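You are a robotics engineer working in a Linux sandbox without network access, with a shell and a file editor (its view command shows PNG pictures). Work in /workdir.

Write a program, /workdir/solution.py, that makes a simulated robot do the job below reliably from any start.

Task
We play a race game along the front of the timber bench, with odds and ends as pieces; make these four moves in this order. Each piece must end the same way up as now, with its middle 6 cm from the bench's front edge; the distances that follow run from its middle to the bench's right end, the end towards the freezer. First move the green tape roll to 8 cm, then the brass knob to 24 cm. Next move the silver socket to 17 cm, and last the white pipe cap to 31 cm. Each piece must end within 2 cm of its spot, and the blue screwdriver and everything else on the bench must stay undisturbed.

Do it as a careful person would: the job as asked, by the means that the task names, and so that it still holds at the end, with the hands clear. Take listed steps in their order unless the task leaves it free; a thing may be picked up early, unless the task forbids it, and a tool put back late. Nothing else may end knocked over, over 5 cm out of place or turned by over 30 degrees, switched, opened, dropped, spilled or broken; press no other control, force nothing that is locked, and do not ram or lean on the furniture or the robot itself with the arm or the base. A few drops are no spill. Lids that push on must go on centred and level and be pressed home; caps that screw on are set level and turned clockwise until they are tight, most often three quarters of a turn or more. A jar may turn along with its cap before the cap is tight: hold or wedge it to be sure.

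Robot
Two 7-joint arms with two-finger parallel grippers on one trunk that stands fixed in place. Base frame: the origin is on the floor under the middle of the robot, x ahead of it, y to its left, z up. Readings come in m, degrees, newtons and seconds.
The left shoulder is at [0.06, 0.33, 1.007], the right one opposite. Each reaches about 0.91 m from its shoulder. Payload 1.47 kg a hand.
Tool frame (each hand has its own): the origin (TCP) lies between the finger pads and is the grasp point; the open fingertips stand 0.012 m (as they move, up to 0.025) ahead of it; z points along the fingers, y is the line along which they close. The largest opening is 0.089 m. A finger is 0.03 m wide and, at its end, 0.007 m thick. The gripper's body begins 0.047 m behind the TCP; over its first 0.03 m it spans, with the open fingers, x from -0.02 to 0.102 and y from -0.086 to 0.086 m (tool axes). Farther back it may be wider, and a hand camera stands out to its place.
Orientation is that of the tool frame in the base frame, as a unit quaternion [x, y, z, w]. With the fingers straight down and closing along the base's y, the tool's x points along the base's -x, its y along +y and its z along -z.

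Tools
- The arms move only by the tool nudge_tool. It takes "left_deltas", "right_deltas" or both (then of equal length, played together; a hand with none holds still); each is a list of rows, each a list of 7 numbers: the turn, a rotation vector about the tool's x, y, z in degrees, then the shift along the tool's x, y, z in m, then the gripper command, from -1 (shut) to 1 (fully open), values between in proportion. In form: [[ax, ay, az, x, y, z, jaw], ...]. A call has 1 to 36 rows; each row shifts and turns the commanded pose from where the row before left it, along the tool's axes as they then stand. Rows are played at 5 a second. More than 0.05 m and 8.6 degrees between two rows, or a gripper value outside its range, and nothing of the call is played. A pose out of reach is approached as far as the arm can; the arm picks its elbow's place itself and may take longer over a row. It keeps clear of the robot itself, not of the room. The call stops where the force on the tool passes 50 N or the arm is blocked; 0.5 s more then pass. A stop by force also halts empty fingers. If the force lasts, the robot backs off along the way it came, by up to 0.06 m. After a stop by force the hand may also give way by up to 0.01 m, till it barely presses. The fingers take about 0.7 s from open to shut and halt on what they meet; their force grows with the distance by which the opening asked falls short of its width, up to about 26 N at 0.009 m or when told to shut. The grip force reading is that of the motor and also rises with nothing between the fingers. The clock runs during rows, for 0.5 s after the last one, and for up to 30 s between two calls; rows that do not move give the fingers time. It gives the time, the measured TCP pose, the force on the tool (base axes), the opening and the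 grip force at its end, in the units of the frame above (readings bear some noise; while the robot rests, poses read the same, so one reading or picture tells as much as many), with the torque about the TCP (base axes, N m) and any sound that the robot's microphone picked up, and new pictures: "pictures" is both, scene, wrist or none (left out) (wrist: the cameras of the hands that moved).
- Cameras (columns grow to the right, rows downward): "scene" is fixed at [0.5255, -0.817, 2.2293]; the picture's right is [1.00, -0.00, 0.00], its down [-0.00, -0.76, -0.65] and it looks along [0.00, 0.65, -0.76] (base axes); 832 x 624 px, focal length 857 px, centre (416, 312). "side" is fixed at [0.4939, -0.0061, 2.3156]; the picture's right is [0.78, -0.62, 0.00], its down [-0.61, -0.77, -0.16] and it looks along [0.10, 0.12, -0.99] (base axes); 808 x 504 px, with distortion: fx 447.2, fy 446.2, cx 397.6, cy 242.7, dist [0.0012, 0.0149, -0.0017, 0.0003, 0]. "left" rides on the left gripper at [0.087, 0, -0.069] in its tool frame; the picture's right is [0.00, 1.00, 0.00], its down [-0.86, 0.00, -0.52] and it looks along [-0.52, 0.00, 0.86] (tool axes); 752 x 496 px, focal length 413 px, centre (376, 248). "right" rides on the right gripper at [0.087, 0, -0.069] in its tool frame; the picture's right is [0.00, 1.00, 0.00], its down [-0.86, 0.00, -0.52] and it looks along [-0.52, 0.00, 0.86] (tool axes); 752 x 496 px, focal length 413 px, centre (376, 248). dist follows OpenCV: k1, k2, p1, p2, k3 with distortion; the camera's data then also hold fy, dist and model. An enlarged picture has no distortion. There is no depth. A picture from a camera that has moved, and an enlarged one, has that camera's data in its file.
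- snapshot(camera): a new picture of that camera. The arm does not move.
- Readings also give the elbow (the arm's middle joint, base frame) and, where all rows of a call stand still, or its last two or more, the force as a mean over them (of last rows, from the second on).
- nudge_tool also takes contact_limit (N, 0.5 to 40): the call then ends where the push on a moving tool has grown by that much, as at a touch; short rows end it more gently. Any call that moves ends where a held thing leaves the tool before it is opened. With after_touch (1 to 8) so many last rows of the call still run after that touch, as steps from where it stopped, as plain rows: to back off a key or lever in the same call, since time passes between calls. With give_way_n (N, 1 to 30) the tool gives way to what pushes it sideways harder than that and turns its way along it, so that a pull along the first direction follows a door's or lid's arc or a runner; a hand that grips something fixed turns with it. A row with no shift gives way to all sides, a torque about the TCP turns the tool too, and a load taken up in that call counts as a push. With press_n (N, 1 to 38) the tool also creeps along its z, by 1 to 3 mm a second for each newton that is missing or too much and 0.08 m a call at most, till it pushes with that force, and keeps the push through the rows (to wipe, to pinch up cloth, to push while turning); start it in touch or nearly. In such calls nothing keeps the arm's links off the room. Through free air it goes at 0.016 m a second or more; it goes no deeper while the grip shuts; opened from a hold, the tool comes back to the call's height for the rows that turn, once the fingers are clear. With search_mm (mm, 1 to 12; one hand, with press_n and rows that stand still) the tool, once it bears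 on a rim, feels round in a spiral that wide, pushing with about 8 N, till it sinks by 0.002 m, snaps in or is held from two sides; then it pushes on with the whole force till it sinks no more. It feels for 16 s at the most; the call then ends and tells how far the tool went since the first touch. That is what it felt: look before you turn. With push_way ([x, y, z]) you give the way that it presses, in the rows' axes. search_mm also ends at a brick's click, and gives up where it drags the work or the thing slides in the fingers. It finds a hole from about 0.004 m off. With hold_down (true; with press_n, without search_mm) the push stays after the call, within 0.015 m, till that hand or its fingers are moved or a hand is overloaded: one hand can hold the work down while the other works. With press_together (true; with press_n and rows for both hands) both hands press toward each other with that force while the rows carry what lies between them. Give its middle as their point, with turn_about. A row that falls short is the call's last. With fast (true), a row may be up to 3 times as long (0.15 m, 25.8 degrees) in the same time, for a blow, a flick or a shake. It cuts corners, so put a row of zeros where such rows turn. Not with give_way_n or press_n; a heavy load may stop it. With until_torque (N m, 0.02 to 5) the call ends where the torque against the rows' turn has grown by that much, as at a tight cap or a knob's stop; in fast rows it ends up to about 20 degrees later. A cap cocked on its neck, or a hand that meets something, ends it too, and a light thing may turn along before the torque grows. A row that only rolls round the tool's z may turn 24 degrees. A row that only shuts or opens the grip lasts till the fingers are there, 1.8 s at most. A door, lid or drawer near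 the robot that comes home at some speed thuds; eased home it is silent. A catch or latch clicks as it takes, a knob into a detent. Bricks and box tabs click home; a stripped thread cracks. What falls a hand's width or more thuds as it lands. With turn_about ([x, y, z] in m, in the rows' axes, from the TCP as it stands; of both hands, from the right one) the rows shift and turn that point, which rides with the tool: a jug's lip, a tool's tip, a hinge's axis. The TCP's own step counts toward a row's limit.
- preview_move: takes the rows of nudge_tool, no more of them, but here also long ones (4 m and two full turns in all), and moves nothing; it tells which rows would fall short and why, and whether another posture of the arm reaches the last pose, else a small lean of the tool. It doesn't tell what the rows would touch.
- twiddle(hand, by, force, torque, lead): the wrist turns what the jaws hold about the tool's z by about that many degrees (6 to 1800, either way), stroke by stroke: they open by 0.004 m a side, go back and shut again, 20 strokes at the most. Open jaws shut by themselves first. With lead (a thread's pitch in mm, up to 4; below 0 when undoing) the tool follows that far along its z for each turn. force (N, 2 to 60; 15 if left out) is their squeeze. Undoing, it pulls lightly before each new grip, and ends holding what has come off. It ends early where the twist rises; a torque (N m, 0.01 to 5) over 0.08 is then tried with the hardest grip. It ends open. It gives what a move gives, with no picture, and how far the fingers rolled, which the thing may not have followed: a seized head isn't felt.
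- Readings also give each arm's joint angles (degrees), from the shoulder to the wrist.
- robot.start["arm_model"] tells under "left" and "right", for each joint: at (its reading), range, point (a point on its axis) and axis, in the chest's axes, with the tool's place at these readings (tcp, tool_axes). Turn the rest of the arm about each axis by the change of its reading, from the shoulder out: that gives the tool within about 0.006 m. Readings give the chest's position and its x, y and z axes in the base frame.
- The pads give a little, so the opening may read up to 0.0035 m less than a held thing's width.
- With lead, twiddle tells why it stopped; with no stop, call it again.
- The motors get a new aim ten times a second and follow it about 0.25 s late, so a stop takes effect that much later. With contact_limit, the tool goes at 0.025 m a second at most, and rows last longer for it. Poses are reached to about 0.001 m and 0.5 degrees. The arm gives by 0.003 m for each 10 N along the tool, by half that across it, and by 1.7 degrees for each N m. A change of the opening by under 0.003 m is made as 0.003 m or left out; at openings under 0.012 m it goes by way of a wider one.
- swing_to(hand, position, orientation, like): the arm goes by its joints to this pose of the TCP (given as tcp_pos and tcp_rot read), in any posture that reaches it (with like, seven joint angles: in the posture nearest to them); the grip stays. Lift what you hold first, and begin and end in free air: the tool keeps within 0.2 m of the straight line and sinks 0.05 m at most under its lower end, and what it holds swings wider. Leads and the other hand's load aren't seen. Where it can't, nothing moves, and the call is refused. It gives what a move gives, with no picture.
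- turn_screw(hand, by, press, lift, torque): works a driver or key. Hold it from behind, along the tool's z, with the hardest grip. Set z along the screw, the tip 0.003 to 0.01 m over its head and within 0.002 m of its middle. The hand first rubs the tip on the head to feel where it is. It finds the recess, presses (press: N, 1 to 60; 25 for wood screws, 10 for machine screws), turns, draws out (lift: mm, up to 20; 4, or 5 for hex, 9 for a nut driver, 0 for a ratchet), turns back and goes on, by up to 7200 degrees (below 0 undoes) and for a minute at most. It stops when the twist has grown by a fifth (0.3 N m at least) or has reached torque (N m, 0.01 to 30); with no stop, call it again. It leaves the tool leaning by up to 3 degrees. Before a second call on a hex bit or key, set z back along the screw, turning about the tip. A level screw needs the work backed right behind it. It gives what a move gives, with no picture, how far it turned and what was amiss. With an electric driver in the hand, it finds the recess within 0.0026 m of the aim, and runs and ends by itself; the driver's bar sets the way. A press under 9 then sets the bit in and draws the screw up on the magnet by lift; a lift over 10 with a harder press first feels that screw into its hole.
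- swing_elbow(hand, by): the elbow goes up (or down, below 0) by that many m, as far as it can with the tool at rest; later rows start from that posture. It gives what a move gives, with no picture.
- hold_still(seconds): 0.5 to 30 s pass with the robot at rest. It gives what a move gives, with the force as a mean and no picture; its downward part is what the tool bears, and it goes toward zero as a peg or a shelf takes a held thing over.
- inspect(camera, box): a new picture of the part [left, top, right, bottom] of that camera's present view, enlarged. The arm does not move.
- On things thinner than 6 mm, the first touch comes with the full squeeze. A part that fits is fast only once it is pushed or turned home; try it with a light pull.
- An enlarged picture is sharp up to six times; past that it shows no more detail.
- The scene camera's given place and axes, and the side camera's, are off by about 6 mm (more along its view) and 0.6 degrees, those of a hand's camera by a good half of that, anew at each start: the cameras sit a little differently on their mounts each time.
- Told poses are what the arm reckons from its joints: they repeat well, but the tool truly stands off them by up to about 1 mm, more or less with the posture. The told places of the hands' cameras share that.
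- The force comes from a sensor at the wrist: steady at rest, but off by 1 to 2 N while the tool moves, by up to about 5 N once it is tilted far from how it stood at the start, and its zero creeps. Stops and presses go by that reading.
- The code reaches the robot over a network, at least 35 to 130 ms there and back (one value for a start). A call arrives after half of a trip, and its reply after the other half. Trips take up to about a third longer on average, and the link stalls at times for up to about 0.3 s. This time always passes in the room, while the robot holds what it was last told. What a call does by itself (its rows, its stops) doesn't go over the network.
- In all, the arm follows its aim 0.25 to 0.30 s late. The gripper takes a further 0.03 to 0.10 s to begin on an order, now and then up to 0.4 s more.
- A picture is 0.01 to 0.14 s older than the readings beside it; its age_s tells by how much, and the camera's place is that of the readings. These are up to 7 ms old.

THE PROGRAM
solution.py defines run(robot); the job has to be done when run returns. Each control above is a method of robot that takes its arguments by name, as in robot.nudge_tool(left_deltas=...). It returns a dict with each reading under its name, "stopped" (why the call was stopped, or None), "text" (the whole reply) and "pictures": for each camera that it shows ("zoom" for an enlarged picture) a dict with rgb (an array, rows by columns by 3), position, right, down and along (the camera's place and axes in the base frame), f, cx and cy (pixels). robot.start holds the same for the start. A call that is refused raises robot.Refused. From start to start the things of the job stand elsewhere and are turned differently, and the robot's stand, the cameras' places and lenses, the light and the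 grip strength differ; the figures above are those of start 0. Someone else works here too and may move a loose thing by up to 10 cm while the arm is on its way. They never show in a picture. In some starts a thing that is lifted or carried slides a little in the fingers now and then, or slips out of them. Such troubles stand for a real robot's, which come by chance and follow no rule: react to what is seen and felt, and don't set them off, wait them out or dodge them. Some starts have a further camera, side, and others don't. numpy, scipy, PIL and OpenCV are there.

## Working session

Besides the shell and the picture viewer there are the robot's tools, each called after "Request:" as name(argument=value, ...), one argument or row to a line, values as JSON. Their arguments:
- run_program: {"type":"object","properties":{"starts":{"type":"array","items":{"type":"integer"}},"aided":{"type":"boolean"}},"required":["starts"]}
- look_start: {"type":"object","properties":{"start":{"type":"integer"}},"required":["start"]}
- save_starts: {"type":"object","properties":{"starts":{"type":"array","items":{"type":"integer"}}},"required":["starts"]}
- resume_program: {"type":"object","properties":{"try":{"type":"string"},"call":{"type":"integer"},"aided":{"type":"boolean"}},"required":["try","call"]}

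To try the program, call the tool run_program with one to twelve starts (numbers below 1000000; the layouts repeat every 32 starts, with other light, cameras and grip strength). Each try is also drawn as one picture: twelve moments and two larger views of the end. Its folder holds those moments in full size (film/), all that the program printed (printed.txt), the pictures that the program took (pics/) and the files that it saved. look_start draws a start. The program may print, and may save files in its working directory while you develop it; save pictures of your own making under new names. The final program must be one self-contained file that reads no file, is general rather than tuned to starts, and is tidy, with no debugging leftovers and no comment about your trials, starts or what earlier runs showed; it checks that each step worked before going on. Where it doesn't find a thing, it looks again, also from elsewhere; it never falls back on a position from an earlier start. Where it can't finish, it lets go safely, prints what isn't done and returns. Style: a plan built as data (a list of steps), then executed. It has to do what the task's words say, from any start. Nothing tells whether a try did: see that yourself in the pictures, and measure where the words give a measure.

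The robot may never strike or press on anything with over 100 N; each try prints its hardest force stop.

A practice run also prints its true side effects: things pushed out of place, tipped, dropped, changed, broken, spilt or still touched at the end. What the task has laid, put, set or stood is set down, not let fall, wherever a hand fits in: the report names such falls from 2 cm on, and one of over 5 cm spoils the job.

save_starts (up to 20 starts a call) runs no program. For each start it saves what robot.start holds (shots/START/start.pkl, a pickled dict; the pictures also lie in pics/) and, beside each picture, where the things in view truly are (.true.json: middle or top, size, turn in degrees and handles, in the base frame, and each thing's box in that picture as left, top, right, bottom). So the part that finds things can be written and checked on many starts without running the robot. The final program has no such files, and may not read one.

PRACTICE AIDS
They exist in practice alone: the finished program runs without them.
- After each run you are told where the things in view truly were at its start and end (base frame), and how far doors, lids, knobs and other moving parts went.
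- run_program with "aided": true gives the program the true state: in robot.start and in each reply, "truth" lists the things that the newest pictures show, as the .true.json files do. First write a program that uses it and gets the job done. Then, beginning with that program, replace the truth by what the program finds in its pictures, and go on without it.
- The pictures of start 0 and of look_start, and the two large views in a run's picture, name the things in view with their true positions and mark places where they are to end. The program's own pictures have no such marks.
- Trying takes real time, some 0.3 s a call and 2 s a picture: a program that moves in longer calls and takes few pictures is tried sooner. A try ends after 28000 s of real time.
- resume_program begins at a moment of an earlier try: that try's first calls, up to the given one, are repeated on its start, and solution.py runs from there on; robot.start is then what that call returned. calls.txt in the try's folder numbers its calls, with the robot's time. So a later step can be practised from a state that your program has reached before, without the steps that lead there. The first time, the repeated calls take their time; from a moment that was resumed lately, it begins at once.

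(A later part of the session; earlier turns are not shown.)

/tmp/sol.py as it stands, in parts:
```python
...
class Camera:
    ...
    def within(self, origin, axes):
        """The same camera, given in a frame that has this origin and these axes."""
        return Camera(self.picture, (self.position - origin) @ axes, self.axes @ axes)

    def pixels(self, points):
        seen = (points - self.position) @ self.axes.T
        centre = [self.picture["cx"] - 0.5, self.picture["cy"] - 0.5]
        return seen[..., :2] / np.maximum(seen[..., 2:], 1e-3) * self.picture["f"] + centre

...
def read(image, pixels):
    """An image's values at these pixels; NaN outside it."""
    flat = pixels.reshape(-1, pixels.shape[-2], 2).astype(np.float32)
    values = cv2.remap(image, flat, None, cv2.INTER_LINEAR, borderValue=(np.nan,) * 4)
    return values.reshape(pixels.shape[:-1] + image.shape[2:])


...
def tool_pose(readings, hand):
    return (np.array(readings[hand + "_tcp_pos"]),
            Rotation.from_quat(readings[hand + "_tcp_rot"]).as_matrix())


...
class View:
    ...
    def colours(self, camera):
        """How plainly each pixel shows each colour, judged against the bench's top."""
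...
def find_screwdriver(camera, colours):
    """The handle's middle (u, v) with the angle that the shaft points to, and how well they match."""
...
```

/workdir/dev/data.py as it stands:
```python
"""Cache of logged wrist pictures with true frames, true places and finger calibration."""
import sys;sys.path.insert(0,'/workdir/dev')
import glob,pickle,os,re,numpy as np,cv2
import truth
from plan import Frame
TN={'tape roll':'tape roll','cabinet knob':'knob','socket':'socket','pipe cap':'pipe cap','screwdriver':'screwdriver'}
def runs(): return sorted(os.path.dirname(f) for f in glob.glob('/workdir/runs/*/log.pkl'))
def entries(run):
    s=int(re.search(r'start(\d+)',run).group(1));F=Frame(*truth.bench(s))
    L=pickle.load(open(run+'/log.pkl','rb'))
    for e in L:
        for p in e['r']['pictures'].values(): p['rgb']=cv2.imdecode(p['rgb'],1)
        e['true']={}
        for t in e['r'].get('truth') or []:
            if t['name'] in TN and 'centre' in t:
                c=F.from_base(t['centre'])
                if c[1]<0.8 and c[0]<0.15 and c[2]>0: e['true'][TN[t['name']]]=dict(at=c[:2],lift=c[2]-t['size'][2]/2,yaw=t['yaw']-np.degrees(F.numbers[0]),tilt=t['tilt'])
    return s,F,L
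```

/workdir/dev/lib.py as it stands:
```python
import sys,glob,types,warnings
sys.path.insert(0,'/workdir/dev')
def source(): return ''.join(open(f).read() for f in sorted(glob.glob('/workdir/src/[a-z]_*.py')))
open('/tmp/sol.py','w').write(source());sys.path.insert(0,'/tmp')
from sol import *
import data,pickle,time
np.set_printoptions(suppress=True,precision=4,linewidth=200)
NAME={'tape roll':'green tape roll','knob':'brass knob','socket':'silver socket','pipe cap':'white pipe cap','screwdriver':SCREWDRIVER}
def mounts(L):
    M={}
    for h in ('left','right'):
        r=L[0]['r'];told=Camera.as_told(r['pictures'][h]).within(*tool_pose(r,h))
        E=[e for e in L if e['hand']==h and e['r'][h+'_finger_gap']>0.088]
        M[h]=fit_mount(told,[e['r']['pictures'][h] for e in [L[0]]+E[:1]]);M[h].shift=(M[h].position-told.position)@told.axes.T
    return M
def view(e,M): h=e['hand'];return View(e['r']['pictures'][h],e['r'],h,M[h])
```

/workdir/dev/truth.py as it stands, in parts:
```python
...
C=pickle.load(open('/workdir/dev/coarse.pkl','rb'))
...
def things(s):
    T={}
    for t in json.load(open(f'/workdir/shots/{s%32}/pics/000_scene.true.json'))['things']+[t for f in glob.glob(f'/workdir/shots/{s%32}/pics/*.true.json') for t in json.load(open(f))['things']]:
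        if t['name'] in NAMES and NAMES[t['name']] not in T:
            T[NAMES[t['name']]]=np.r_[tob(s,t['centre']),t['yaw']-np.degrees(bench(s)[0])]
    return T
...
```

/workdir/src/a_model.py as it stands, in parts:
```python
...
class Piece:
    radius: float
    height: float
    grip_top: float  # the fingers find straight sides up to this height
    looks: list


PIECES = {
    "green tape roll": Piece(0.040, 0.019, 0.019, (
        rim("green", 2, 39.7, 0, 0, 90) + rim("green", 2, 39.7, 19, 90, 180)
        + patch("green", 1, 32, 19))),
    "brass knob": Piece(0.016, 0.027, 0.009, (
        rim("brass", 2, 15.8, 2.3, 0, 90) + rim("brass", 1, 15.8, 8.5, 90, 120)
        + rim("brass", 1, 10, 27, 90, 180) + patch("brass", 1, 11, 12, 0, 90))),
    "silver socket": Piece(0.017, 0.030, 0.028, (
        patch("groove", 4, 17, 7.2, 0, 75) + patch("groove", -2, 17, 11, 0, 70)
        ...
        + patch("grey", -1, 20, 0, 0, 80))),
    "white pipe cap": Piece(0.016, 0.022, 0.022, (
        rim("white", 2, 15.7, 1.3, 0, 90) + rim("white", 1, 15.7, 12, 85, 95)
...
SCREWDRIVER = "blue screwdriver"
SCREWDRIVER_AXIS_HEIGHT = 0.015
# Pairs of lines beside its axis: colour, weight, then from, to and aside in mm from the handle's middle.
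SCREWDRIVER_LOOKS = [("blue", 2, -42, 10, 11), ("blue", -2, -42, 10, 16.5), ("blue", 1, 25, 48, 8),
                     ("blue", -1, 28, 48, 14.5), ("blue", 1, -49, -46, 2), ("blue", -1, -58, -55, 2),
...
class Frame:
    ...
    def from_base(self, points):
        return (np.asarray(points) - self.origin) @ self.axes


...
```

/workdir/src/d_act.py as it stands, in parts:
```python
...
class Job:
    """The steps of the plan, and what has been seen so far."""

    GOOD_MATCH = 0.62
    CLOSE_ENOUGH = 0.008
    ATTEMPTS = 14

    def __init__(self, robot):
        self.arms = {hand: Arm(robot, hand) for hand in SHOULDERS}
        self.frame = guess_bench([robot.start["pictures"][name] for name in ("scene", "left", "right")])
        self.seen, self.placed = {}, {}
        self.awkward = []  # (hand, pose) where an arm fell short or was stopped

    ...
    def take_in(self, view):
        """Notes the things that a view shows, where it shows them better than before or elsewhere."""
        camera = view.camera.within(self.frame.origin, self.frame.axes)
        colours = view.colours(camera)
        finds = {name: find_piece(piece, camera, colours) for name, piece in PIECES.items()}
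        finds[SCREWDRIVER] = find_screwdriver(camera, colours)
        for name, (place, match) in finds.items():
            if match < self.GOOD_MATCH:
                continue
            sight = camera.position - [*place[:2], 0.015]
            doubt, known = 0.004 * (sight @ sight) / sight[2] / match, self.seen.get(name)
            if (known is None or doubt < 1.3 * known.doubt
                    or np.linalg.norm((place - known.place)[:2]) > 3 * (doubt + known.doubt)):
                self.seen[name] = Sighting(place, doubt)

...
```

```bash
cd /workdir && python - <<'EOF'
import re
a=open('src/a_model.py').read()
a=a.replace("""    grip_top: float  # the fingers find straight sides up to this height
    looks: list
""","""    grip_top: float  # the fingers find straight sides up to this height
    least_match: float  # a picture has to match its looks this well
    looks: list
""")
a=a.replace('Piece(0.040, 0.019, 0.019, (','Piece(0.040, 0.019, 0.019, 0.40, (').replace('Piece(0.016, 0.027, 0.009, (','Piece(0.016, 0.027, 0.009, 0.48, (').replace('Piece(0.017, 0.030, 0.028, (','Piece(0.017, 0.030, 0.028, 0.65, (').replace('Piece(0.016, 0.022, 0.022, (','Piece(0.016, 0.022, 0.022, 0.60, (')
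a=a.replace("SCREWDRIVER_AXIS_HEIGHT = 0.015\n","SCREWDRIVER_AXIS_HEIGHT = 0.015\nSCREWDRIVER_LEAST_MATCH = 0.9\n")
open('src/a_model.py','w').write(a)
d=open('src/d_act.py').read()
d=d.replace("    GOOD_MATCH = 0.62\n","").replace("if match < self.GOOD_MATCH:","if match < (PIECES[name].least_match if name in PIECES else SCREWDRIVER_LEAST_MATCH):")
open('src/d_act.py','w').write(d)
EOF
cat > dev/wrap.py <<'EOF'


# ================= DEV LOGGING (not part of the final program)
import pickle as _pk, time as _tm, traceback as _tb, sys as _sys
np.set_printoptions(suppress=True, linewidth=220, precision=4)
_TN={'tape roll':'green tape roll','cabinet knob':'brass knob','socket':'silver socket','pipe cap':'white pipe cap','screwdriver':SCREWDRIVER}
class _Dev:
    job=None;log=[];out=[];true={};n=0;clock=0
def _say(*a): _Dev.out.append(' '.join(str(x) for x in a))
def _who():
    f=_sys._getframe(2);names=[]
    while f and f.f_code.co_name!='run':
        if not f.f_code.co_name.startswith(('_','<')) and f.f_code.co_name not in('play','go','call','wrapped'): names.append(f.f_code.co_name)
        f=f.f_back
    return '/'.join(names[::-1])
def _note(r,tag,hand):
    F=_Dev.job.frame if _Dev.job and hasattr(_Dev.job,'frame') else None
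    for t in r.get('truth') or []:
        if t['name'] in _TN and 'centre' in t:
            c=np.array(t['centre']);k=_TN[t['name']]
            if k==SCREWDRIVER and (F is None or F.from_base(c)[1]>0.8 or F.from_base(c)[0]>0.15): continue
            if F and k in _Dev.true and (np.linalg.norm(c-_Dev.true[k][0])>0.0025 or t.get('tilt',0)>2): _say('      TRUTH',k,F.from_base(_Dev.true[k][0]).round(3),'->',F.from_base(c).round(3),'tilt',t.get('tilt'))
            _Dev.true[k]=(c,t['yaw'])
    if r.get('pictures'):
        pics={k:{**p,'rgb':cv2.imencode('.png',p['rgb'])[1]} for k,p in r['pictures'].items() if k!='side'}
        _Dev.log.append(dict(tag=tag,hand=hand,n=_Dev.n,frame=F.numbers if F else None,r={**{k:v for k,v in r.items() if k!='pictures'},'pictures':pics}))
class _Proxy:
    def __init__(s,robot): s._r=robot;s.start=robot.start;s.Refused=robot.Refused;s.last=robot.start;_note(robot.start,'start',None)
    def __getattr__(s,name):
        def call(**k):
            who=_who();_Dev.n+=1;r=getattr(s._r,name)(**k)
            if name=='snapshot': _note({**s.last,**r},who,k['camera']);_say(_Dev.n,'snap',k['camera'],who);return r
            s.last=r;_Dev.clock=r['clock'];hs=[h for h in('left','right') if h+'_deltas' in k or k.get('hand')==h]
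            for h in hs:
                F=_Dev.job.frame;p,A=tool_pose(r,h);A=F.axes.T@A
                pose=np.r_[F.from_base(p).round(4),np.degrees([np.arctan2(-A[2,0],-A[2,2]),np.arctan2(-A[0,1],A[1,1])]).round(1)]
                _say(_Dev.n,f"{r['clock']:.0f}s",h[0],name[:5],who,len(k.get(h+'_deltas',[])),pose,'STOP '+str(r['stopped']) if r['stopped'] else '','gap',r[h+'_finger_gap'],'F',np.round(r[h+'_ft_force'],1),'j',np.round(r[h+'_joint angles']).astype(int))
            _note(r,who,hs[0] if hs else None)
            return r
        return call
def _wrap(owner,name,after):
    f=getattr(owner,name) if not isinstance(owner,dict) else owner[name]
    def wrapped(*a,**k):
        r=f(*a,**k);after(r,*a,**k);return r
    if isinstance(owner,dict): owner[name]=wrapped
    else: setattr(owner,name,wrapped)
def _err(name,place):
    if name not in _Dev.true: return ''
    c,y=_Dev.true[name];F=_Dev.job.frame;t=F.from_base(c)[:2]
    if name==SCREWDRIVER: place=place[:2]+0.051*np.array([np.cos(place[2]),np.sin(place[2])])
    return 'err '+str(((place[:2]-t)*1000).round(1))
def _fp(r,piece,*a,**k):
    name=[n for n,p in PIECES.items() if p is piece][0]
    if r[1]>piece.least_match-0.12: _say('      see',name,r[0].round(4),f'q{r[1]:.2f}',_err(name,r[0]) ,'' if r[1]>=piece.least_match else '(rejected)')
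def _fs(r,*a,**k):
    if r[1]>0.7: _say('      see driver',r[0].round(3),f'q{r[1]:.2f}',_err(SCREWDRIVER,r[0]),'' if r[1]>=SCREWDRIVER_LEAST_MATCH else '(rejected)')
_wrap(globals(),'find_piece',_fp);_wrap(globals(),'find_screwdriver',_fs)
_wrap(globals(),'fit_bench',lambda r,*a,**k:_say('   BENCH',np.degrees(r[0].numbers[0]).round(2),r[0].numbers[1:].round(4),r[1:]))
_wrap(globals(),'guess_bench',lambda r,*a,**k:_say('   GUESS',np.degrees(r.numbers[0]).round(2),r.numbers[1:].round(4)))
_wrap(Job,'next_trip',lambda r,*a,**k:_say('   TRIP',r[0],r[1].hand,f'c{r[1].cost:.1f}',r[1].start.round(3),r[1].end.round(3),r[1].pick.round(3),r[1].drop.round(3)))
_init=Job.__init__
def _job_init(s,robot): _Dev.job=s;_init(s,robot)
Job.__init__=_job_init
_run=run
def run(robot):
    t=_tm.process_time()
    try: _run(_Proxy(robot))
    except Exception: _say(_tb.format_exc());print(_tb.format_exc()[-600:])
    finally:
        J=_Dev.job
        _say('END',{k:v.place.round(4).tolist() for k,v in J.seen.items()})
        print('calls',_Dev.n,'clock',_Dev.clock,'cpu',round(_tm.process_time()-t),'stops',sum('STOP' in l for l in _Dev.out),'awk',len(J.awkward),'frame',np.degrees(J.frame.numbers[0]).round(2),J.frame.numbers[1:].round(4))
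        open('dev.txt','w').write('\n'.join(_Dev.out)+'\n');_pk.dump(_Dev.log,open('log.pkl','wb'))
EOF
cat > dev/mk.sh <<'EOF'
#!/bin/bash
cd /workdir; if [ "$1" = final ]; then cat src/[a-z]_*.py > solution.py; else cat src/[a-z]_*.py dev/wrap.py > solution.py; fi; python -c "import solution" && wc -l solution.py; rm -rf __pycache__
EOF
chmod +x dev/mk.sh; dev/mk.sh
```

```text
935 solution.py
```

Request:
run_program(
  starts=[6,12],
  aided=true,
)

```text
start 6: the program ran to its end; ended at 170 s after 80 calls; force stops 0; side effects: none; picture: runs/010_start6/film.png
truly, at the start (base frame, m): tape roll middle [0.686, -0.155, 1.08], turned 2.0 degrees; cabinet knob middle [0.692, -0.073, 1.083], turned -118.0 degrees; socket middle [0.677, 0.041, 1.085], turned -146.0 degrees; pipe cap middle [0.609, 0.177, 1.081], turned 154.0 degrees; screwdriver middle [0.689, 0.317, 1.085], turned 101.0 degrees
truly, at the end (base frame, m): tape roll middle [0.64, -0.312, 1.08], turned -5.0 degrees; cabinet knob middle [0.643, -0.151, 1.083], turned -118.0 degrees; socket middle [0.643, -0.22, 1.085], turned -166.0 degrees; pipe cap middle [0.641, -0.081, 1.081], turned 140.0 degrees; screwdriver middle [0.689, 0.317, 1.085], turned 101.0 degrees; screwdriver middle [0.61, 0.5, 1.085], turned -90.0 degrees
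truly, parts that move: black chest second drawer slides from 0 (shut) to 213 (open) mm: 0 at the start, 0 to 0 on the way, 0 at the end; black chest third drawer slides from 0 (shut) to 213 (open) mm: 0 at the start, 0 to 0 on the way, 0 at the end; black chest bottom drawer slides from 0 (shut) to 213 (open) mm: -0 at the start, -0 to -0 on the way, -0 at the end; black chest fourth drawer slides from 0 (shut) to 213 (open) mm: 0 at the start, 0 to 0 on the way, 0 at the end; black chest top drawer slides from 0 (shut) to 213 (open) mm: 0 at the start, 0 to 0 on the way, 0 at the end
Done: find the bench and the pieces
Done: move the green tape roll to 8 cm
Done: move the brass knob to 24 cm
Done: move the silver socket to 17 cm
Done: move the white pipe cap to 31 cm
Done: check that every piece stands on its spot
calls 80 clock 170.3 cpu 23 stops 0 awk 0 frame 0.08 [ 0.5802 -0.392 ]

start 12: the program ran to its end; ended at 126 s after 61 calls; force stops 0; side effects: none; picture: runs/010_start12/film.png
truly, at the start (base frame, m): tape roll middle [0.494, 0.378, 1.08], turned 148.0 degrees; cabinet knob middle [0.567, 0.323, 1.083], turned 153.0 degrees; socket middle [0.243, 0.617, 1.085], turned 33.0 degrees; pipe cap middle [0.375, 0.472, 1.081], turned -170.0 degrees; screwdriver middle [0.303, 0.629, 1.085], turned -45.0 degrees; black chest third drawer middle [0.486, 0.642, 1.305], slid to 0.0 (shut 0.0, open 0.213); black chest fourth drawer middle [0.489, 0.645, 1.377], slid to 0.0 (shut 0.0, open 0.213); black chest second drawer middle [0.485, 0.641, 1.22], slid to 0.0 (shut 0.0, open 0.213); black chest top drawer middle [0.489, 0.645, 1.436], slid to 0.0 (shut 0.0, open 0.213)
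truly, at the end (base frame, m): tape roll middle [0.638, 0.268, 1.08], turned 148.0 degrees; cabinet knob middle [0.525, 0.38, 1.083], turned 153.0 degrees; socket middle [0.574, 0.331, 1.085], turned 17.0 degrees; pipe cap middle [0.475, 0.43, 1.081], turned -169.0 degrees; screwdriver middle [0.303, 0.629, 1.085], turned -45.0 degrees; black chest second drawer middle [0.485, 0.641, 1.22], slid to 0.0 (shut 0.0, open 0.213); black chest third drawer middle [0.486, 0.642, 1.305], slid to 0.0 (shut 0.0, open 0.213); black chest bottom drawer middle [0.484, 0.64, 1.126], slid to 0.0 (shut 0.0, open 0.213); black chest fourth drawer middle [0.489, 0.645, 1.377], slid to 0.0 (shut 0.0, open 0.213); black chest top drawer middle [0.489, 0.645, 1.436], slid to 0.0 (shut 0.0, open 0.213)
truly, parts that move: black chest third drawer slides from 0 (shut) to 213 (open) mm: 0 at the start, 0 to 0 on the way, 0 at the end; black chest fourth drawer slides from 0 (shut) to 213 (open) mm: 0 at the start, 0 to 0 on the way, 0 at the end; black chest second drawer slides from 0 (shut) to 213 (open) mm: 0 at the start, 0 to 0 on the way, 0 at the end; black chest top drawer slides from 0 (shut) to 213 (open) mm: 0 at the start, 0 to 0 on the way, 0 at the end; black chest bottom drawer slides from 0 (shut) to 213 (open) mm: 0 at the start, 0 to 0 on the way, 0 at the end
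Done: find the bench and the pieces
Done: move the green tape roll to 8 cm
Done: move the brass knob to 24 cm
Done: move the silver socket to 17 cm
Done: move the white pipe cap to 31 cm
Done: check that every piece stands on its spot
calls 61 clock 126.3 cpu 20 stops 0 awk 0 frame 44.96 [ 0.5792 -0.3418]
```

```bash
cd /workdir && cut -c1-200 runs/010_start6/dev.txt
```

```text
   GUESS -0.22 [ 0.5848 -0.3997]
1 4s l nudge survey/view_of/bring/park/travel 12 [-0.2864  0.7606  0.1795 10.1    40.2   ]  gap 0.0887 F [0.6 0.1 0.4] j [  25  -41  -10  104  -16  110 -129]
2 7s r nudge survey/view_of/bring/travel 12 [-0.0604  0.2004  0.1498 10.1     0.2   ]  gap 0.0887 F [ 0.2  0.  -0.1] j [  42   -1  -25   79   -3   93 -163]
3 snap right survey/view_of/picture
   BENCH 0.25 [ 0.5794 -0.3933] (np.float64(0.5241177954655146),)
4 9s r nudge survey/view_of/bring/travel 5 [ 0.0006  0.1649  0.1502 14.8    -5.    ]  gap 0.0887 F [0.1 0.  0. ] j [  38    6  -28   73   -1   88 -164]
5 snap right survey/view_of/picture
6 12s r nudge survey/view_of/bring/park/travel 12 [ -0.2812   0.0334   0.18    10.3    -40.2   ]  gap 0.0887 F [0.1 0.1 0.2] j [  33  -42  -13  103  -19  112 -125]
7 16s l nudge survey/view_of/bring/travel 16 [ 0.0014  0.411   0.1529 25.3    -9.9   ]  gap 0.0887 F [0.5 0.8 0.5] j [  38   12   -4   68   -9   76 -155]
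8 snap left survey/view_of/picture
9 19s l nudge survey/view_of/bring/travel 10 [ 0.0006  0.6347  0.15   14.8     4.9   ]  gap 0.0887 F [ 0.2 -0.2  0.1] j [  23    4  -13   75   -4   87 -164]
10 snap left survey/view_of/picture
   BENCH 0.08 [ 0.5802 -0.392 ] (np.float64(0.5062614583529207),)
      see green tape roll [0.1064 0.2362] q0.83 err [0.8 0.2] 
      see brass knob [0.1112 0.3178] q0.84 err [-0.5 -0.3] 
      see green tape roll [0.1068 0.2367] q0.71 err [1.2 0.6] 
      see brass knob [0.1114 0.3193] q0.85 err [-0.3  1.2] 
      see silver socket [0.0968 0.4328] q0.99 err [-0.   0.8] 
      see white pipe cap [0.0287 0.5684] q0.55 err [-0.3  0.3] (rejected)
      see silver socket [0.0966 0.4335] q0.97 err [-0.3  1.5] 
      see white pipe cap [0.0284 0.5687] q0.99 err [-0.6  0.5] 
      see driver [0.119 0.66  1.767] q0.88 err [-0.5  2.4] (rejected)
11 23s l nudge survey/search/view_of/bring/travel 10 [  0.0116   0.4129   0.15    25.     -14.6   ]  gap 0.0887 F [0.5 0.5 0.2] j [  34   14   -1   66   -8   76 -162]
12 snap left survey/search/view_of/picture
      see green tape roll [0.1072 0.237 ] q0.70 err [1.6 1. ] 
      see brass knob [0.1118 0.3195] q0.86 err [0.1 1.5] 
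      see silver socket [0.097  0.4331] q0.98 err [0.1 1.1] 
13 26s l nudge survey/search/view_of/bring/travel 5 [ 0.0106  0.4446  0.1499 25.     -5.4   ]  gap 0.0887 F [0.5 0.2 0.4] j [  34   11   -3   70  -10   76 -154]
14 snap left survey/search/view_of/picture
      see green tape roll [0.107  0.2367] q0.70 err [1.4 0.7] 
      see brass knob [0.1116 0.3191] q0.88 err [-0.1  1.1] 
      see silver socket [0.0972 0.4325] q0.98 err [0.4 0.4] 
      see white pipe cap [0.0288 0.5685] q1.00 err [-0.2  0.4] 
15 30s l nudge survey/search/view_of/bring/park/travel 16 [-0.2803  0.7514  0.1795 10.1    39.9   ]  gap 0.0887 F [0.5 0.4 0.3] j [  26  -41  -10  104  -16  110 -129]
16 34s r nudge survey/search/view_of/bring/travel 15 [ 0.0122  0.3101  0.1494 20.      9.7   ]  gap 0.0887 F [ 0.2  0.1 -0.1] j [  42   13  -19   66   -1   82 -165]
17 snap right survey/search/view_of/picture
      see green tape roll [0.106  0.2357] q0.79 err [ 0.4 -0.3] 
      see brass knob [0.111  0.3175] q0.88 err [-0.7 -0.6] 
      see silver socket [0.0963 0.4312] q0.96 err [-0.5 -0.8] 
18 38s r nudge survey/search/view_of/bring/park/travel 15 [ -0.2807   0.0317   0.1806  10.     -40.1   ]  gap 0.0887 F [0.2 0.2 0.1] j [  34  -42  -13  103  -19  112 -125]
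19 41s l nudge survey/search/view_of/bring/travel 13 [ 0.0105  0.5596  0.1501 14.8     0.1   ]  gap 0.0887 F [0.3 0.4 0.3] j [  33   11  -17   66   -1   89 -164]
20 snap left survey/search/view_of/picture
      see brass knob [0.1124 0.3199] q0.65 err [0.7 1.9] 
      see silver socket [0.0978 0.4329] q0.96 err [0.9 0.9] 
      see white pipe cap [0.0292 0.5687] q0.99 err [0.2 0.5] 
      see driver [0.117 0.66  1.721] q0.86 err [-0.3  1.9] (rejected)
21 45s l nudge survey/search/view_of/bring/park/travel 13 [-0.2798  0.7525  0.18   10.1    40.    ]  gap 0.0887 F [0.5 0.2 0.4] j [  27  -41  -11  103  -17  111 -129]
22 48s r nudge survey/search/view_of/bring/travel 13 [ 0.0101  0.2001  0.1497 14.8     0.3   ]  gap 0.0887 F [0.3 0.  0.1] j [  40   10  -29   68    2   88 -167]
23 snap right survey/search/view_of/picture
      see green tape roll [0.1056 0.2358] q0.81 err [ 0.  -0.3] 
      see brass knob [0.1106 0.317 ] q0.84 err [-1.1 -1. ] 
      see silver socket [0.0954 0.4308] q1.00 err [-1.5 -1.3] 
24 52s r nudge survey/search/view_of/bring/park/travel 13 [ -0.2818   0.0326   0.1797  10.1    -40.1   ]  gap 0.0887 F [-0.1 -0.1 -0.1] j [  35  -42  -14  103  -20  112 -124]
25 55s l nudge survey/search/view_of/bring/travel 12 [ 0.0111  0.6701  0.1505 15.2     9.8   ]  gap 0.0887 F [0.6 0.2 0.3] j [  32    6  -27   73   -2   87 -165]
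26 snap left survey/search/view_of/picture
      see white pipe cap [0.0284 0.5686] q0.99 err [-0.6  0.4] 
      see driver [0.12  0.658 1.756] q0.91 err [0.9 0.6] 
   TRIP green tape roll right c1.6 [0.106 0.236] [0.06 0.08] [ 0.107  0.236  0.023 30.     0.   ] [  0.061   0.08    0.023  30.    -10.   ]
27 59s l nudge move/view_of/bring/park/travel 12 [-0.2803  0.7508  0.1798  9.8    39.9   ]  gap 0.0887 F [0.7 0.2 0.3] j [  27  -41  -11  104  -16  111 -128]
28 62s r nudge move/view_of/bring/travel 12 [ 0.0011  0.1627  0.1489 14.7    -4.9   ]  gap 0.0887 F [ 0.4  0.1 -0.3] j [  42    6  -32   73   -1   88 -165]
29 snap right move/view_of/picture
      see green tape roll [0.1056 0.2364] q0.83 err [-0.   0.3] 
      see brass knob [0.1098 0.3174] q0.83 err [-1.9 -0.6] 
   TRIP green tape roll right c1.8 [0.106 0.236] [0.06 0.08] [ 0.107  0.236  0.023 30.     0.   ] [  0.061   0.08    0.023  30.    -10.   ]
30 66s r nudge move/attempt/bring/travel 7 [ 0.0817  0.2358  0.0682 30.1    -0.3   ]  gap 0.0887 F [0.2 0.  0. ] j [  44    9  -28   91   -6   53 -160]
31 snap right move/attempt/picture
      see green tape roll [0.1054 0.2355] q0.82 err [-0.2 -0.5] 
      see brass knob [0.1102 0.3163] q0.67 err [-1.5 -1.8] 
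32 70s r nudge move/attempt/take 13 [ 0.1062  0.2353  0.0222 30.1     0.2   ]  gap 0.0887 F [0.3 0.1 0. ] j [  45   14  -31   92   -1   46 -163]
33 71s r nudge move/attempt/take/set_gap 1 [ 0.1064  0.2353  0.0235 30.1     0.2   ]  gap 0.08 F [0.1 0.1 0. ] j [  45   14  -31   92   -1   47 -163]
34 73s r nudge move/attempt/carry 4 [ 0.1046  0.2358  0.0304 29.5     0.1   ]  gap 0.08 F [ -0.6   0.3 -10.6] j [  45   14  -31   91   -1   48 -163]
      TRUTH green tape roll [0.106 0.235 0.01 ] -> [0.104 0.236 0.017] tilt 10
35 77s r nudge move/attempt/carry 17 [ 0.0607  0.0803  0.0401 30.7    -9.6   ]  gap 0.08 F [ 0.1  0.1 -0.6] j [  41   -2  -36  107  -12   46 -160]
      TRUTH green tape roll [0.104 0.236 0.017] -> [0.06  0.08  0.026] tilt 25
36 79s r nudge move/attempt/carry/lower 7 [ 0.0607  0.0794  0.0243 30.7    -9.6   ]  gap 0.0795 F [-0.1  0.4  2.6] j [  40   -2  -36  110  -12   43 -160]
      TRUTH green tape roll [0.06  0.08  0.026] -> [0.059 0.079 0.01 ] tilt 1
37 80s r nudge move/attempt/let_go/set_gap 1 [ 0.0607  0.0791  0.023  30.3    -9.7   ]  gap 0.0887 F [ 0.6 -0.2  0.4] j [  40   -2  -36  110  -12   43 -160]
38 82s r nudge move/attempt/let_go 7 [ 0.0343  0.0838  0.0681 30.5    -9.7   ]  gap 0.0887 F [ 0.3  0.  -0.4] j [  41   -8  -33  108  -16   50 -157]
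39 snap right move/attempt/picture
      see green tape roll [0.0574 0.0794] q0.83 err [-2.   0.3] 
   TRIP brass knob right c1.4 [0.11  0.316] [0.06 0.24] [ 0.102  0.316  0.03  40.     0.   ] [ 0.052  0.24   0.03  40.     0.   ]
40 85s r nudge move/view_of/bring/travel 9 [ 0.001   0.2787  0.1491 20.     -0.3   ]  gap 0.0887 F [-0.3  0.3  0.3] j [  46    9  -23   72   -5   82 -156]
41 snap right move/view_of/picture
      see green tape roll [0.0593 0.0787] q0.65 err [-0.1 -0.3] 
      see brass knob [0.1108 0.3177] q0.84 err [-0.9 -0.4] 
      see silver socket [0.096  0.4313] q0.97 err [-0.9 -0.7] 
   TRIP brass knob right c1.6 [0.111 0.318] [0.06 0.24] [ 0.103  0.318  0.03  40.     0.   ] [ 0.052  0.24   0.03  40.     0.   ]
42 88s r nudge move/attempt/bring/travel 7 [ 0.0651  0.3178  0.0754 40.1     0.2   ]  gap 0.0444 F [0.3 0.  0. ] j [  48    7  -21   96  -22   44 -141]
43 snap right move/attempt/picture
      see brass knob [0.1094 0.3182] q0.66 err [-2.3  0.2] 
      see silver socket [0.0942 0.4308] q0.91 err [-2.6 -1.2] 
44 92s r nudge move/attempt/take 14 [ 0.1033  0.3185  0.0307 35.3    -0.    ]  gap 0.0444 F [0.3 0.3 0.1] j [  48   17  -25   89  -10   44 -149]
45 94s r nudge move/attempt/take/set_gap 1 [ 0.1033  0.3185  0.0307 35.3    -0.    ]  gap 0.0316 F [0.3 0.3 0.2] j [  48   17  -25   89  -10   44 -149]
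46 95s r nudge move/attempt/carry 4 [ 0.1013  0.3182  0.0433 35.     -0.    ]  gap 0.0316 F [ 0.   0.3 -0.3] j [  47   16  -25   87  -10   46 -150]
      TRUTH brass knob [0.112 0.318 0.014] -> [0.11  0.318 0.026] tilt 0
47 98s r nudge move/attempt/carry 11 [ 0.0534  0.2395  0.0428 34.7    -0.    ]  gap 0.0316 F [ 0.3  0.2 -0.5] j [  46    0  -26  106  -17   42 -150]
      TRUTH brass knob [0.11  0.318 0.026] -> [0.062 0.239 0.025] tilt 1
48 100s r nudge move/attempt/carry/lower 6 [ 0.0536  0.2399  0.031  34.8    -0.    ]  gap 0.0316 F [0.6 0.4 1. ] j [  46    0  -26  108  -18   40 -150]
      TRUTH brass knob [0.062 0.239 0.025] -> [0.063 0.24  0.014] tilt 0
49 101s r nudge move/attempt/let_go/set_gap 1 [ 0.0537  0.2399  0.0298 34.8    -0.    ]  gap 0.0435 F [ 0.1  0.5 -0.1] j [  46    1  -26  108  -18   40 -150]
50 103s r nudge move/attempt/let_go 7 [ 0.0225  0.2391  0.0747 35.      0.1   ]  gap 0.0435 F [-0.3  0.  -0.4] j [  47   -6  -24  107  -21   47 -148]
51 snap right move/attempt/picture
      see brass knob [0.061  0.2394] q0.71 err [-1.6 -0.7] 
   TRIP silver socket right c0.3 [0.094 0.431] [0.06 0.17] [ 0.091  0.43   0.031 30.    15.   ] [ 0.057  0.17   0.031 30.    -5.   ]
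52 106s r nudge move/view_of/bring/travel 6 [ 0.0007  0.2961  0.1503 19.8     5.    ]  gap 0.0887 F [0.2 0.2 0. ] j [  46   10  -23   70   -3   82 -161]
53 snap right move/view_of/picture
      see brass knob [0.0624 0.2397] q0.99 err [-0.2 -0.4] 
      see silver socket [0.0963 0.4316] q0.97 err [-0.5 -0.4] 
   TRIP silver socket right c0.3 [0.096 0.432] [0.06 0.17] [ 0.093  0.431  0.031 30.    15.   ] [ 0.057  0.17   0.031 30.    -5.   ]
54 109s r nudge move/attempt/bring/travel 9 [ 0.0692  0.4233  0.0761 29.9    14.8   ]  gap 0.0461 F [0.1 0.1 0. ] j [  49   24  -21   69    0   60 -163]
55 snap right move/attempt/picture
      see silver socket [0.0962 0.4316] q0.99 err [-0.7 -0.5] 
      see driver [ 0.121  0.605 -1.454] q0.71 err [  17.9 -153.4] (rejected)
56 114s r nudge move/attempt/take 13 [ 0.0928  0.4317  0.0312 29.9    14.8   ]  gap 0.0461 F [0.3 0.1 0. ] j [  47   29  -20   69    1   55 -163]
57 115s r nudge move/attempt/take/set_gap 1 [ 0.0927  0.4317  0.0312 29.9    14.8   ]  gap 0.0336 F [0.2 0.  0.2] j [  47   29  -20   69    1   55 -163]
58 117s r nudge move/attempt/carry 4 [ 0.0909  0.4308  0.0425 29.9    14.8   ]  gap 0.0336 F [ 0.3  0.4 -0.7] j [  47   28  -20   68    1   56 -163]
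      TRUTH silver socket [0.097 0.433 0.015] -> [0.095 0.432 0.026] tilt 0
59 124s r nudge move/attempt/carry 32 [ 0.0577  0.1709  0.0432 30.3    -4.7   ]  gap 0.0336 F [ 0.3  0.1 -0.8] j [  42    0  -29  104  -12   47 -156]
      TRUTH silver socket [0.095 0.432 0.026] -> [0.063 0.17  0.027] tilt 0
60 126s r nudge move/attempt/carry/lower 6 [ 0.0584  0.1713  0.0312 30.4    -4.6   ]  gap 0.0336 F [1.  0.1 1.7] j [  42    0  -29  106  -12   45 -156]
      TRUTH silver socket [0.063 0.17  0.027] -> [0.063 0.171 0.015] tilt 0
61 127s r nudge move/attempt/let_go/set_gap 1 [ 0.058   0.1711  0.03   30.4    -4.7   ]  gap 0.0455 F [0.4 0.3 0.4] j [  42    0  -29  106  -13   45 -155]
62 129s r nudge move/attempt/let_go 7 [ 0.0317  0.1722  0.0748 30.4    -4.6   ]  gap 0.0455 F [ 0.5  0.2 -0.1] j [  43   -6  -27  104  -16   53 -154]
63 snap right move/attempt/picture
      see green tape roll [0.0581 0.0795] q0.88 err [-1.3  0.4] 
      see brass knob [0.06   0.2387] q0.72 err [-2.6 -1.4] 
      see silver socket [0.0612 0.1706] q0.96 err [-1.3 -0.5] 
   TRIP white pipe cap left c0.2 [0.028 0.569] [0.06 0.31] [ 0.025  0.569  0.031 30.     0.   ] [  0.057   0.311   0.031  30.    -15.   ]
64 133s r nudge move/view_of/bring/park/travel 14 [ -0.2809   0.0329   0.18    10.     -40.1   ]  gap 0.0455 F [ 0.5  0.1 -0.2] j [  34  -42  -13  103  -19  112 -125]
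65 137s l nudge move/view_of/bring/travel 15 [ 0.0017  0.4504  0.1506 19.8    -9.8   ]  gap 0.0887 F [0.4 0.7 0.4] j [  38   13  -10   65   -4   83 -161]
66 snap left move/view_of/picture
      see brass knob [0.063  0.2407] q0.88 err [0.4 0.6] 
      see white pipe cap [0.0288 0.5685] q1.00 err [-0.3  0.4] 
   TRIP white pipe cap left c0.2 [0.029 0.569] [0.06 0.31] [ 0.025  0.569  0.031 30.     0.   ] [  0.057   0.311   0.031  30.    -15.   ]
67 140s l nudge move/attempt/bring/travel 7 [-0.0001  0.5691  0.0754 30.2    -0.4   ]  gap 0.0444 F [0.6 0.3 0. ] j [  34   -9  -13  108  -15   53 -154]
68 snap left move/attempt/picture
      see white pipe cap [0.0282 0.5688] q0.96 err [-0.9  0.6] 
      see driver [ 0.115  0.664 -1.515] q0.82 err [  8.7 -94.9] (rejected)
69 144s l nudge move/attempt/take 13 [ 0.025   0.5689  0.0315 30.2     0.1   ]  gap 0.0444 F [0.5 0.7 0. ] j [  33   -4  -14  110  -15   46 -153]
70 145s l nudge move/attempt/take/set_gap 1 [ 0.025   0.5687  0.0323 29.9     0.1   ]  gap 0.0299 F [1.  1.2 2.8] j [  33   -4  -14  110  -14   46 -154]
71 147s l nudge move/attempt/carry 4 [ 0.0234  0.5683  0.0432 30.1     0.1   ]  gap 0.0299 F [ 0.8  0.4 -0.3] j [  33   -5  -14  109  -15   48 -154]
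      TRUTH white pipe cap [0.029 0.569 0.011] -> [0.027 0.568 0.022] tilt 0
72 153s l nudge move/attempt/carry 27 [  0.0568   0.3111   0.0437  30.     -15.    ]  gap 0.0299 F [1.  0.6 0.3] j [  44   27   -8   68   -9   58 -154]
      TRUTH white pipe cap [0.027 0.568 0.022] -> [0.061 0.31  0.022] tilt 0
73 155s l nudge move/attempt/carry/lower 6 [  0.0571   0.311    0.032   30.     -15.    ]  gap 0.0299 F [1.1 0.5 2.9] j [  44   26   -8   71  -10   55 -153]
      TRUTH white pipe cap [0.061 0.31  0.022] -> [0.061 0.31  0.011] tilt 0
74 156s l nudge move/attempt/let_go/set_gap 1 [  0.0571   0.3101   0.0295  29.9    -14.9   ]  gap 0.0444 F [0.9 0.7 0.4] j [  44   27   -8   71  -10   55 -153]
75 158s l nudge move/attempt/let_go 7 [  0.032    0.3173   0.0753  29.9    -14.9   ]  gap 0.0444 F [0.9 0.7 0.1] j [  45   22   -7   70  -10   61 -153]
76 snap left move/attempt/picture
      see brass knob [0.0624 0.2409] q0.68 err [-0.2  0.8] 
      see silver socket [0.0622 0.1726] q0.92 err [-0.3  1.6] 
      see white pipe cap [0.0604 0.3103] q0.95 err [-0.3  0.2] 
77 163s l nudge check/search/view_of/bring/park/travel 19 [-0.2798  0.7528  0.1792 10.     40.2   ]  gap 0.0444 F [0.9 0.2 0.3] j [  34  -42  -14  103  -19  112 -125]
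78 167s r nudge check/search/view_of/bring/travel 13 [ 0.0103  0.1997  0.1501 14.8     0.2   ]  gap 0.0887 F [ 0.5  0.1 -0.1] j [  40   10  -29   68    2   89 -168]
79 snap right check/search/view_of/picture
      see green tape roll [0.06   0.0783] q0.94 err [ 0.6 -0.8] 
      see brass knob [0.062  0.2389] q0.97 err [-0.6 -1.2] 
      see silver socket [0.0624 0.1702] q0.87 err [-0.1 -0.9] 
      see white pipe cap [0.0596 0.3088] q0.99 err [-1.1 -1.3] 
80 170s r nudge clear_hands/park/travel 13 [ -0.2814   0.0329   0.1801  10.     -40.4   ]  gap 0.0887 F [ 0.4  0.2 -0.1] j [  36  -42  -14  103  -20  113 -123]
END {'blue screwdriver': [0.1195, 0.6585, 1.7559], 'green tape roll': [0.06, 0.0783], 'brass knob': [0.062, 0.2389], 'silver socket': [0.0624, 0.1702], 'white pipe cap': [0.0596, 0.3088]}
```

View /workdir/runs/010_start6/film.png

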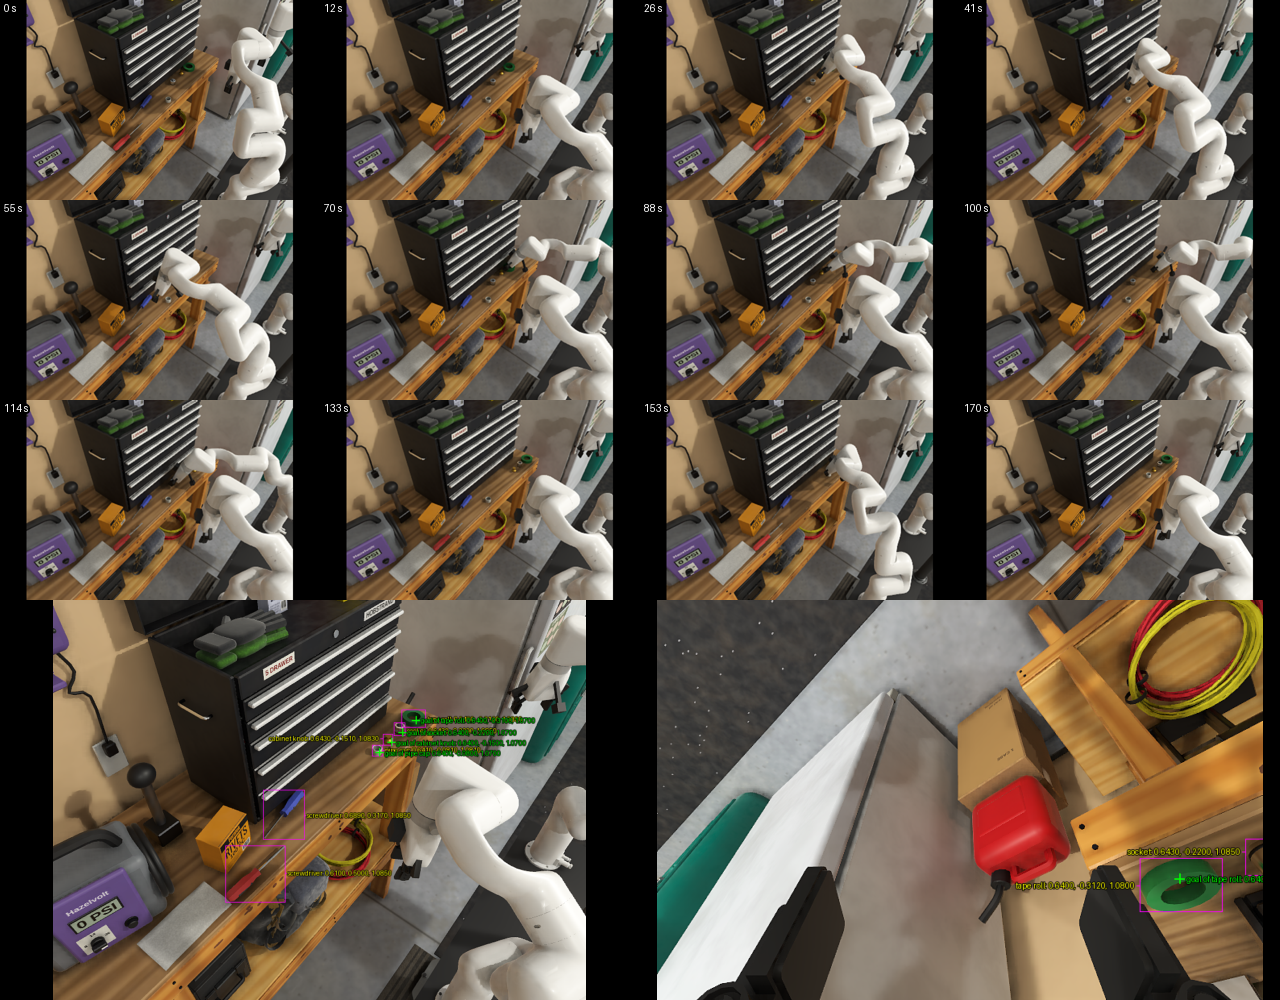

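```bash
cd /workdir && cat > dev/t_drv.py <<'EOF'
from lib import *
import truth
R=[]
for run in data.runs():
    if '008' in run or (len(sys.argv)>1 and not any(a in run for a in sys.argv[1:])): continue
    s,F,L=data.entries(run);M=mounts(L);T=truth.things(s)['driver'];a=np.radians(T[2]);true=np.r_[T[:2]-0.051*np.array([np.cos(a),np.sin(a)]),a]
    for i,e in enumerate(L):
        if not e['hand'] or e['tag'] in('down','held','carried'): continue
        v=view(e,M);cam=v.camera.within(F.origin,F.axes);C=v.colours(cam)
        at,q=find_screwdriver(cam,C)
        if at is None or q<0.5: continue
        w=np.array([np.cos(at[2]),np.sin(at[2])])
        line=np.c_[at[:2]+np.linspace(-0.12,0.12,25)[:,None]*w,np.full(25,0.015)]
        vis=np.isfinite(read(C['grey'],cam.pixels(line))).mean()
        R.append((s,i,round(float(q),2),round(float(vis),2),int(np.linalg.norm(at[:2]-true[:2])*1000),int(abs((np.degrees(at[2]-a)+180)%360-180)),cam.position.round(2).tolist()))
R.sort(key=lambda r:-r[3])
for r in R: print(*r,'BAD' if r[4]>6 or r[5]>5 else '')
EOF
python dev/t_drv.py
```

```text
0 12 0.74 1.0 8 0 [-0.07, 0.39, 0.12] BAD
0 18 0.63 1.0 10 0 [-0.07, 0.38, 0.12] BAD
0 24 0.63 1.0 10 0 [-0.07, 0.38, 0.12] BAD
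0 25 0.71 1.0 12 2 [-0.09, 0.38, 0.1] BAD
0 28 0.72 1.0 11 0 [-0.09, 0.38, 0.12] BAD
0 30 0.64 1.0 10 0 [-0.07, 0.38, 0.12] BAD
0 31 0.72 1.0 10 1 [-0.08, 0.38, 0.1] BAD
1 17 0.99 1.0 1 0 [-0.08, 0.57, 0.15] 
19 19 0.79 1.0 11 0 [-0.07, 0.42, 0.14] BAD
2 17 0.79 1.0 15 1 [-0.08, 0.43, 0.12] BAD
3 4 1.0 1.0 1 0 [-0.1, 0.65, 0.2] 
31 4 1.0 1.0 2 0 [-0.1, 0.52, 0.19] 
31 70 0.53 1.0 44 75 [-0.3, 0.69, 0.14] BAD
31 72 0.53 1.0 44 76 [-0.3, 0.69, 0.14] BAD
31 76 0.51 1.0 38 76 [-0.29, 0.68, 0.14] BAD
31 78 0.52 1.0 39 75 [-0.29, 0.68, 0.14] BAD
4 4 1.0 1.0 0 0 [-0.1, 0.64, 0.18] 
4 37 1.0 1.0 0 0 [-0.08, 0.64, 0.14] 
5 4 1.0 1.0 2 0 [-0.1, 0.65, 0.2] 
5 23 1.0 1.0 2 0 [-0.08, 0.65, 0.16] 
7 4 1.0 1.0 1 0 [-0.11, 0.59, 0.2] 
12 4 1.0 1.0 1 0 [-0.08, 0.56, 0.2] 
12 12 0.68 1.0 7 2 [-0.13, 0.57, 0.07] BAD
12 15 0.64 1.0 33 123 [-0.11, 0.41, 0.1] BAD
6 4 0.89 1.0 0 0 [-0.11, 0.62, 0.2] 
6 8 0.89 1.0 3 0 [-0.09, 0.56, 0.2] 
6 10 0.91 1.0 0 0 [-0.09, 0.65, 0.2] 
0 23 0.81 0.96 9 1 [-0.07, 0.38, 0.11] BAD
1 4 1.0 0.96 0 0 [-0.1, 0.63, 0.2] 
31 59 1.0 0.96 6 2 [-0.32, 0.72, 0.16] 
4 13 0.75 0.96 16 4 [-0.07, 0.41, 0.12] BAD
0 17 0.82 0.92 9 0 [-0.07, 0.38, 0.11] BAD
0 19 0.81 0.92 9 3 [-0.1, 0.4, 0.1] BAD
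0 22 0.81 0.92 8 3 [-0.1, 0.4, 0.11] BAD
0 29 0.82 0.92 11 0 [-0.07, 0.38, 0.11] BAD
0 43 0.57 0.92 14 10 [-0.08, 0.31, 0.13] BAD
31 53 1.0 0.92 5 3 [-0.36, 0.76, 0.18] 
0 16 0.83 0.88 7 3 [-0.11, 0.41, 0.11] BAD
0 36 0.84 0.88 12 1 [-0.07, 0.36, 0.12] BAD
31 54 0.56 0.88 27 62 [-0.36, 0.77, 0.18] BAD
4 32 0.55 0.88 37 114 [-0.06, 0.57, 0.05] BAD
0 13 0.85 0.84 8 3 [-0.12, 0.4, 0.1] BAD
2 23 1.0 0.84 1 0 [-0.08, 0.63, 0.15] 
3 17 0.73 0.84 1 1 [-0.07, 0.47, 0.14] 
31 82 0.58 0.84 36 129 [-0.29, 0.67, 0.15] BAD
31 83 0.83 0.84 20 2 [-0.29, 0.67, 0.14] BAD
31 88 0.83 0.84 3 2 [-0.29, 0.66, 0.16] 
6 21 0.82 0.84 8 172 [-0.11, 0.57, 0.09] BAD
1 12 0.53 0.8 31 48 [-0.11, 0.38, 0.09] BAD
19 4 1.0 0.8 2 1 [-0.1, 0.65, 0.21] 
2 4 1.0 0.8 1 1 [-0.1, 0.64, 0.19] 
2 18 0.93 0.8 4 0 [-0.13, 0.47, 0.08] 
31 65 1.0 0.8 7 3 [-0.3, 0.7, 0.15] BAD
31 77 0.88 0.8 13 3 [-0.29, 0.68, 0.14] BAD
31 84 0.58 0.8 39 128 [-0.29, 0.67, 0.14] BAD
4 38 0.94 0.8 3 1 [-0.04, 0.65, 0.08] 
0 35 0.66 0.76 15 5 [-0.07, 0.36, 0.12] BAD
0 38 0.67 0.76 7 16 [-0.08, 0.44, 0.09] BAD
0 41 0.59 0.76 4 21 [-0.08, 0.44, 0.1] BAD
0 42 0.7 0.76 5 10 [-0.08, 0.45, 0.14] BAD
1 18 1.0 0.76 5 3 [-0.07, 0.56, 0.07] 
3 11 0.88 0.76 8 176 [-0.07, 0.47, 0.14] BAD
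31 66 0.54 0.76 27 115 [-0.3, 0.7, 0.14] BAD
31 71 1.0 0.76 6 3 [-0.3, 0.69, 0.14] 
0 4 1.0 0.72 1 0 [-0.1, 0.64, 0.2] 
0 37 0.51 0.72 2 177 [-0.08, 0.45, 0.14] BAD
2 3 0.63 0.72 17 176 [-0.1, 0.35, 0.17] BAD
6 6 0.65 0.72 38 172 [-0.1, 0.45, 0.18] BAD
2 24 0.88 0.68 21 0 [-0.04, 0.62, 0.08] BAD
3 23 0.93 0.68 5 0 [-0.08, 0.58, 0.15] 
4 31 0.94 0.68 3 0 [-0.07, 0.57, 0.13] 
5 24 1.0 0.68 0 1 [-0.03, 0.66, 0.09] 
7 17 0.66 0.68 35 0 [-0.09, 0.49, 0.15] BAD
12 3 0.69 0.68 32 0 [-0.1, 0.4, 0.2] BAD
3 12 0.81 0.64 19 2 [-0.08, 0.46, 0.1] BAD
6 18 0.71 0.6 53 175 [-0.04, 0.39, 0.09] BAD
31 58 1.0 0.56 7 4 [-0.32, 0.72, 0.16] BAD
31 60 1.0 0.56 6 3 [-0.32, 0.72, 0.16] 
12 11 0.51 0.56 12 0 [-0.1, 0.39, 0.2] BAD
numpy/lib/_nanfunctions_impl.py:1216: RuntimeWarning: All-NaN slice encountered
  return fnb._ureduce(a, func=_nanmedian, keepdims=keepdims,
```

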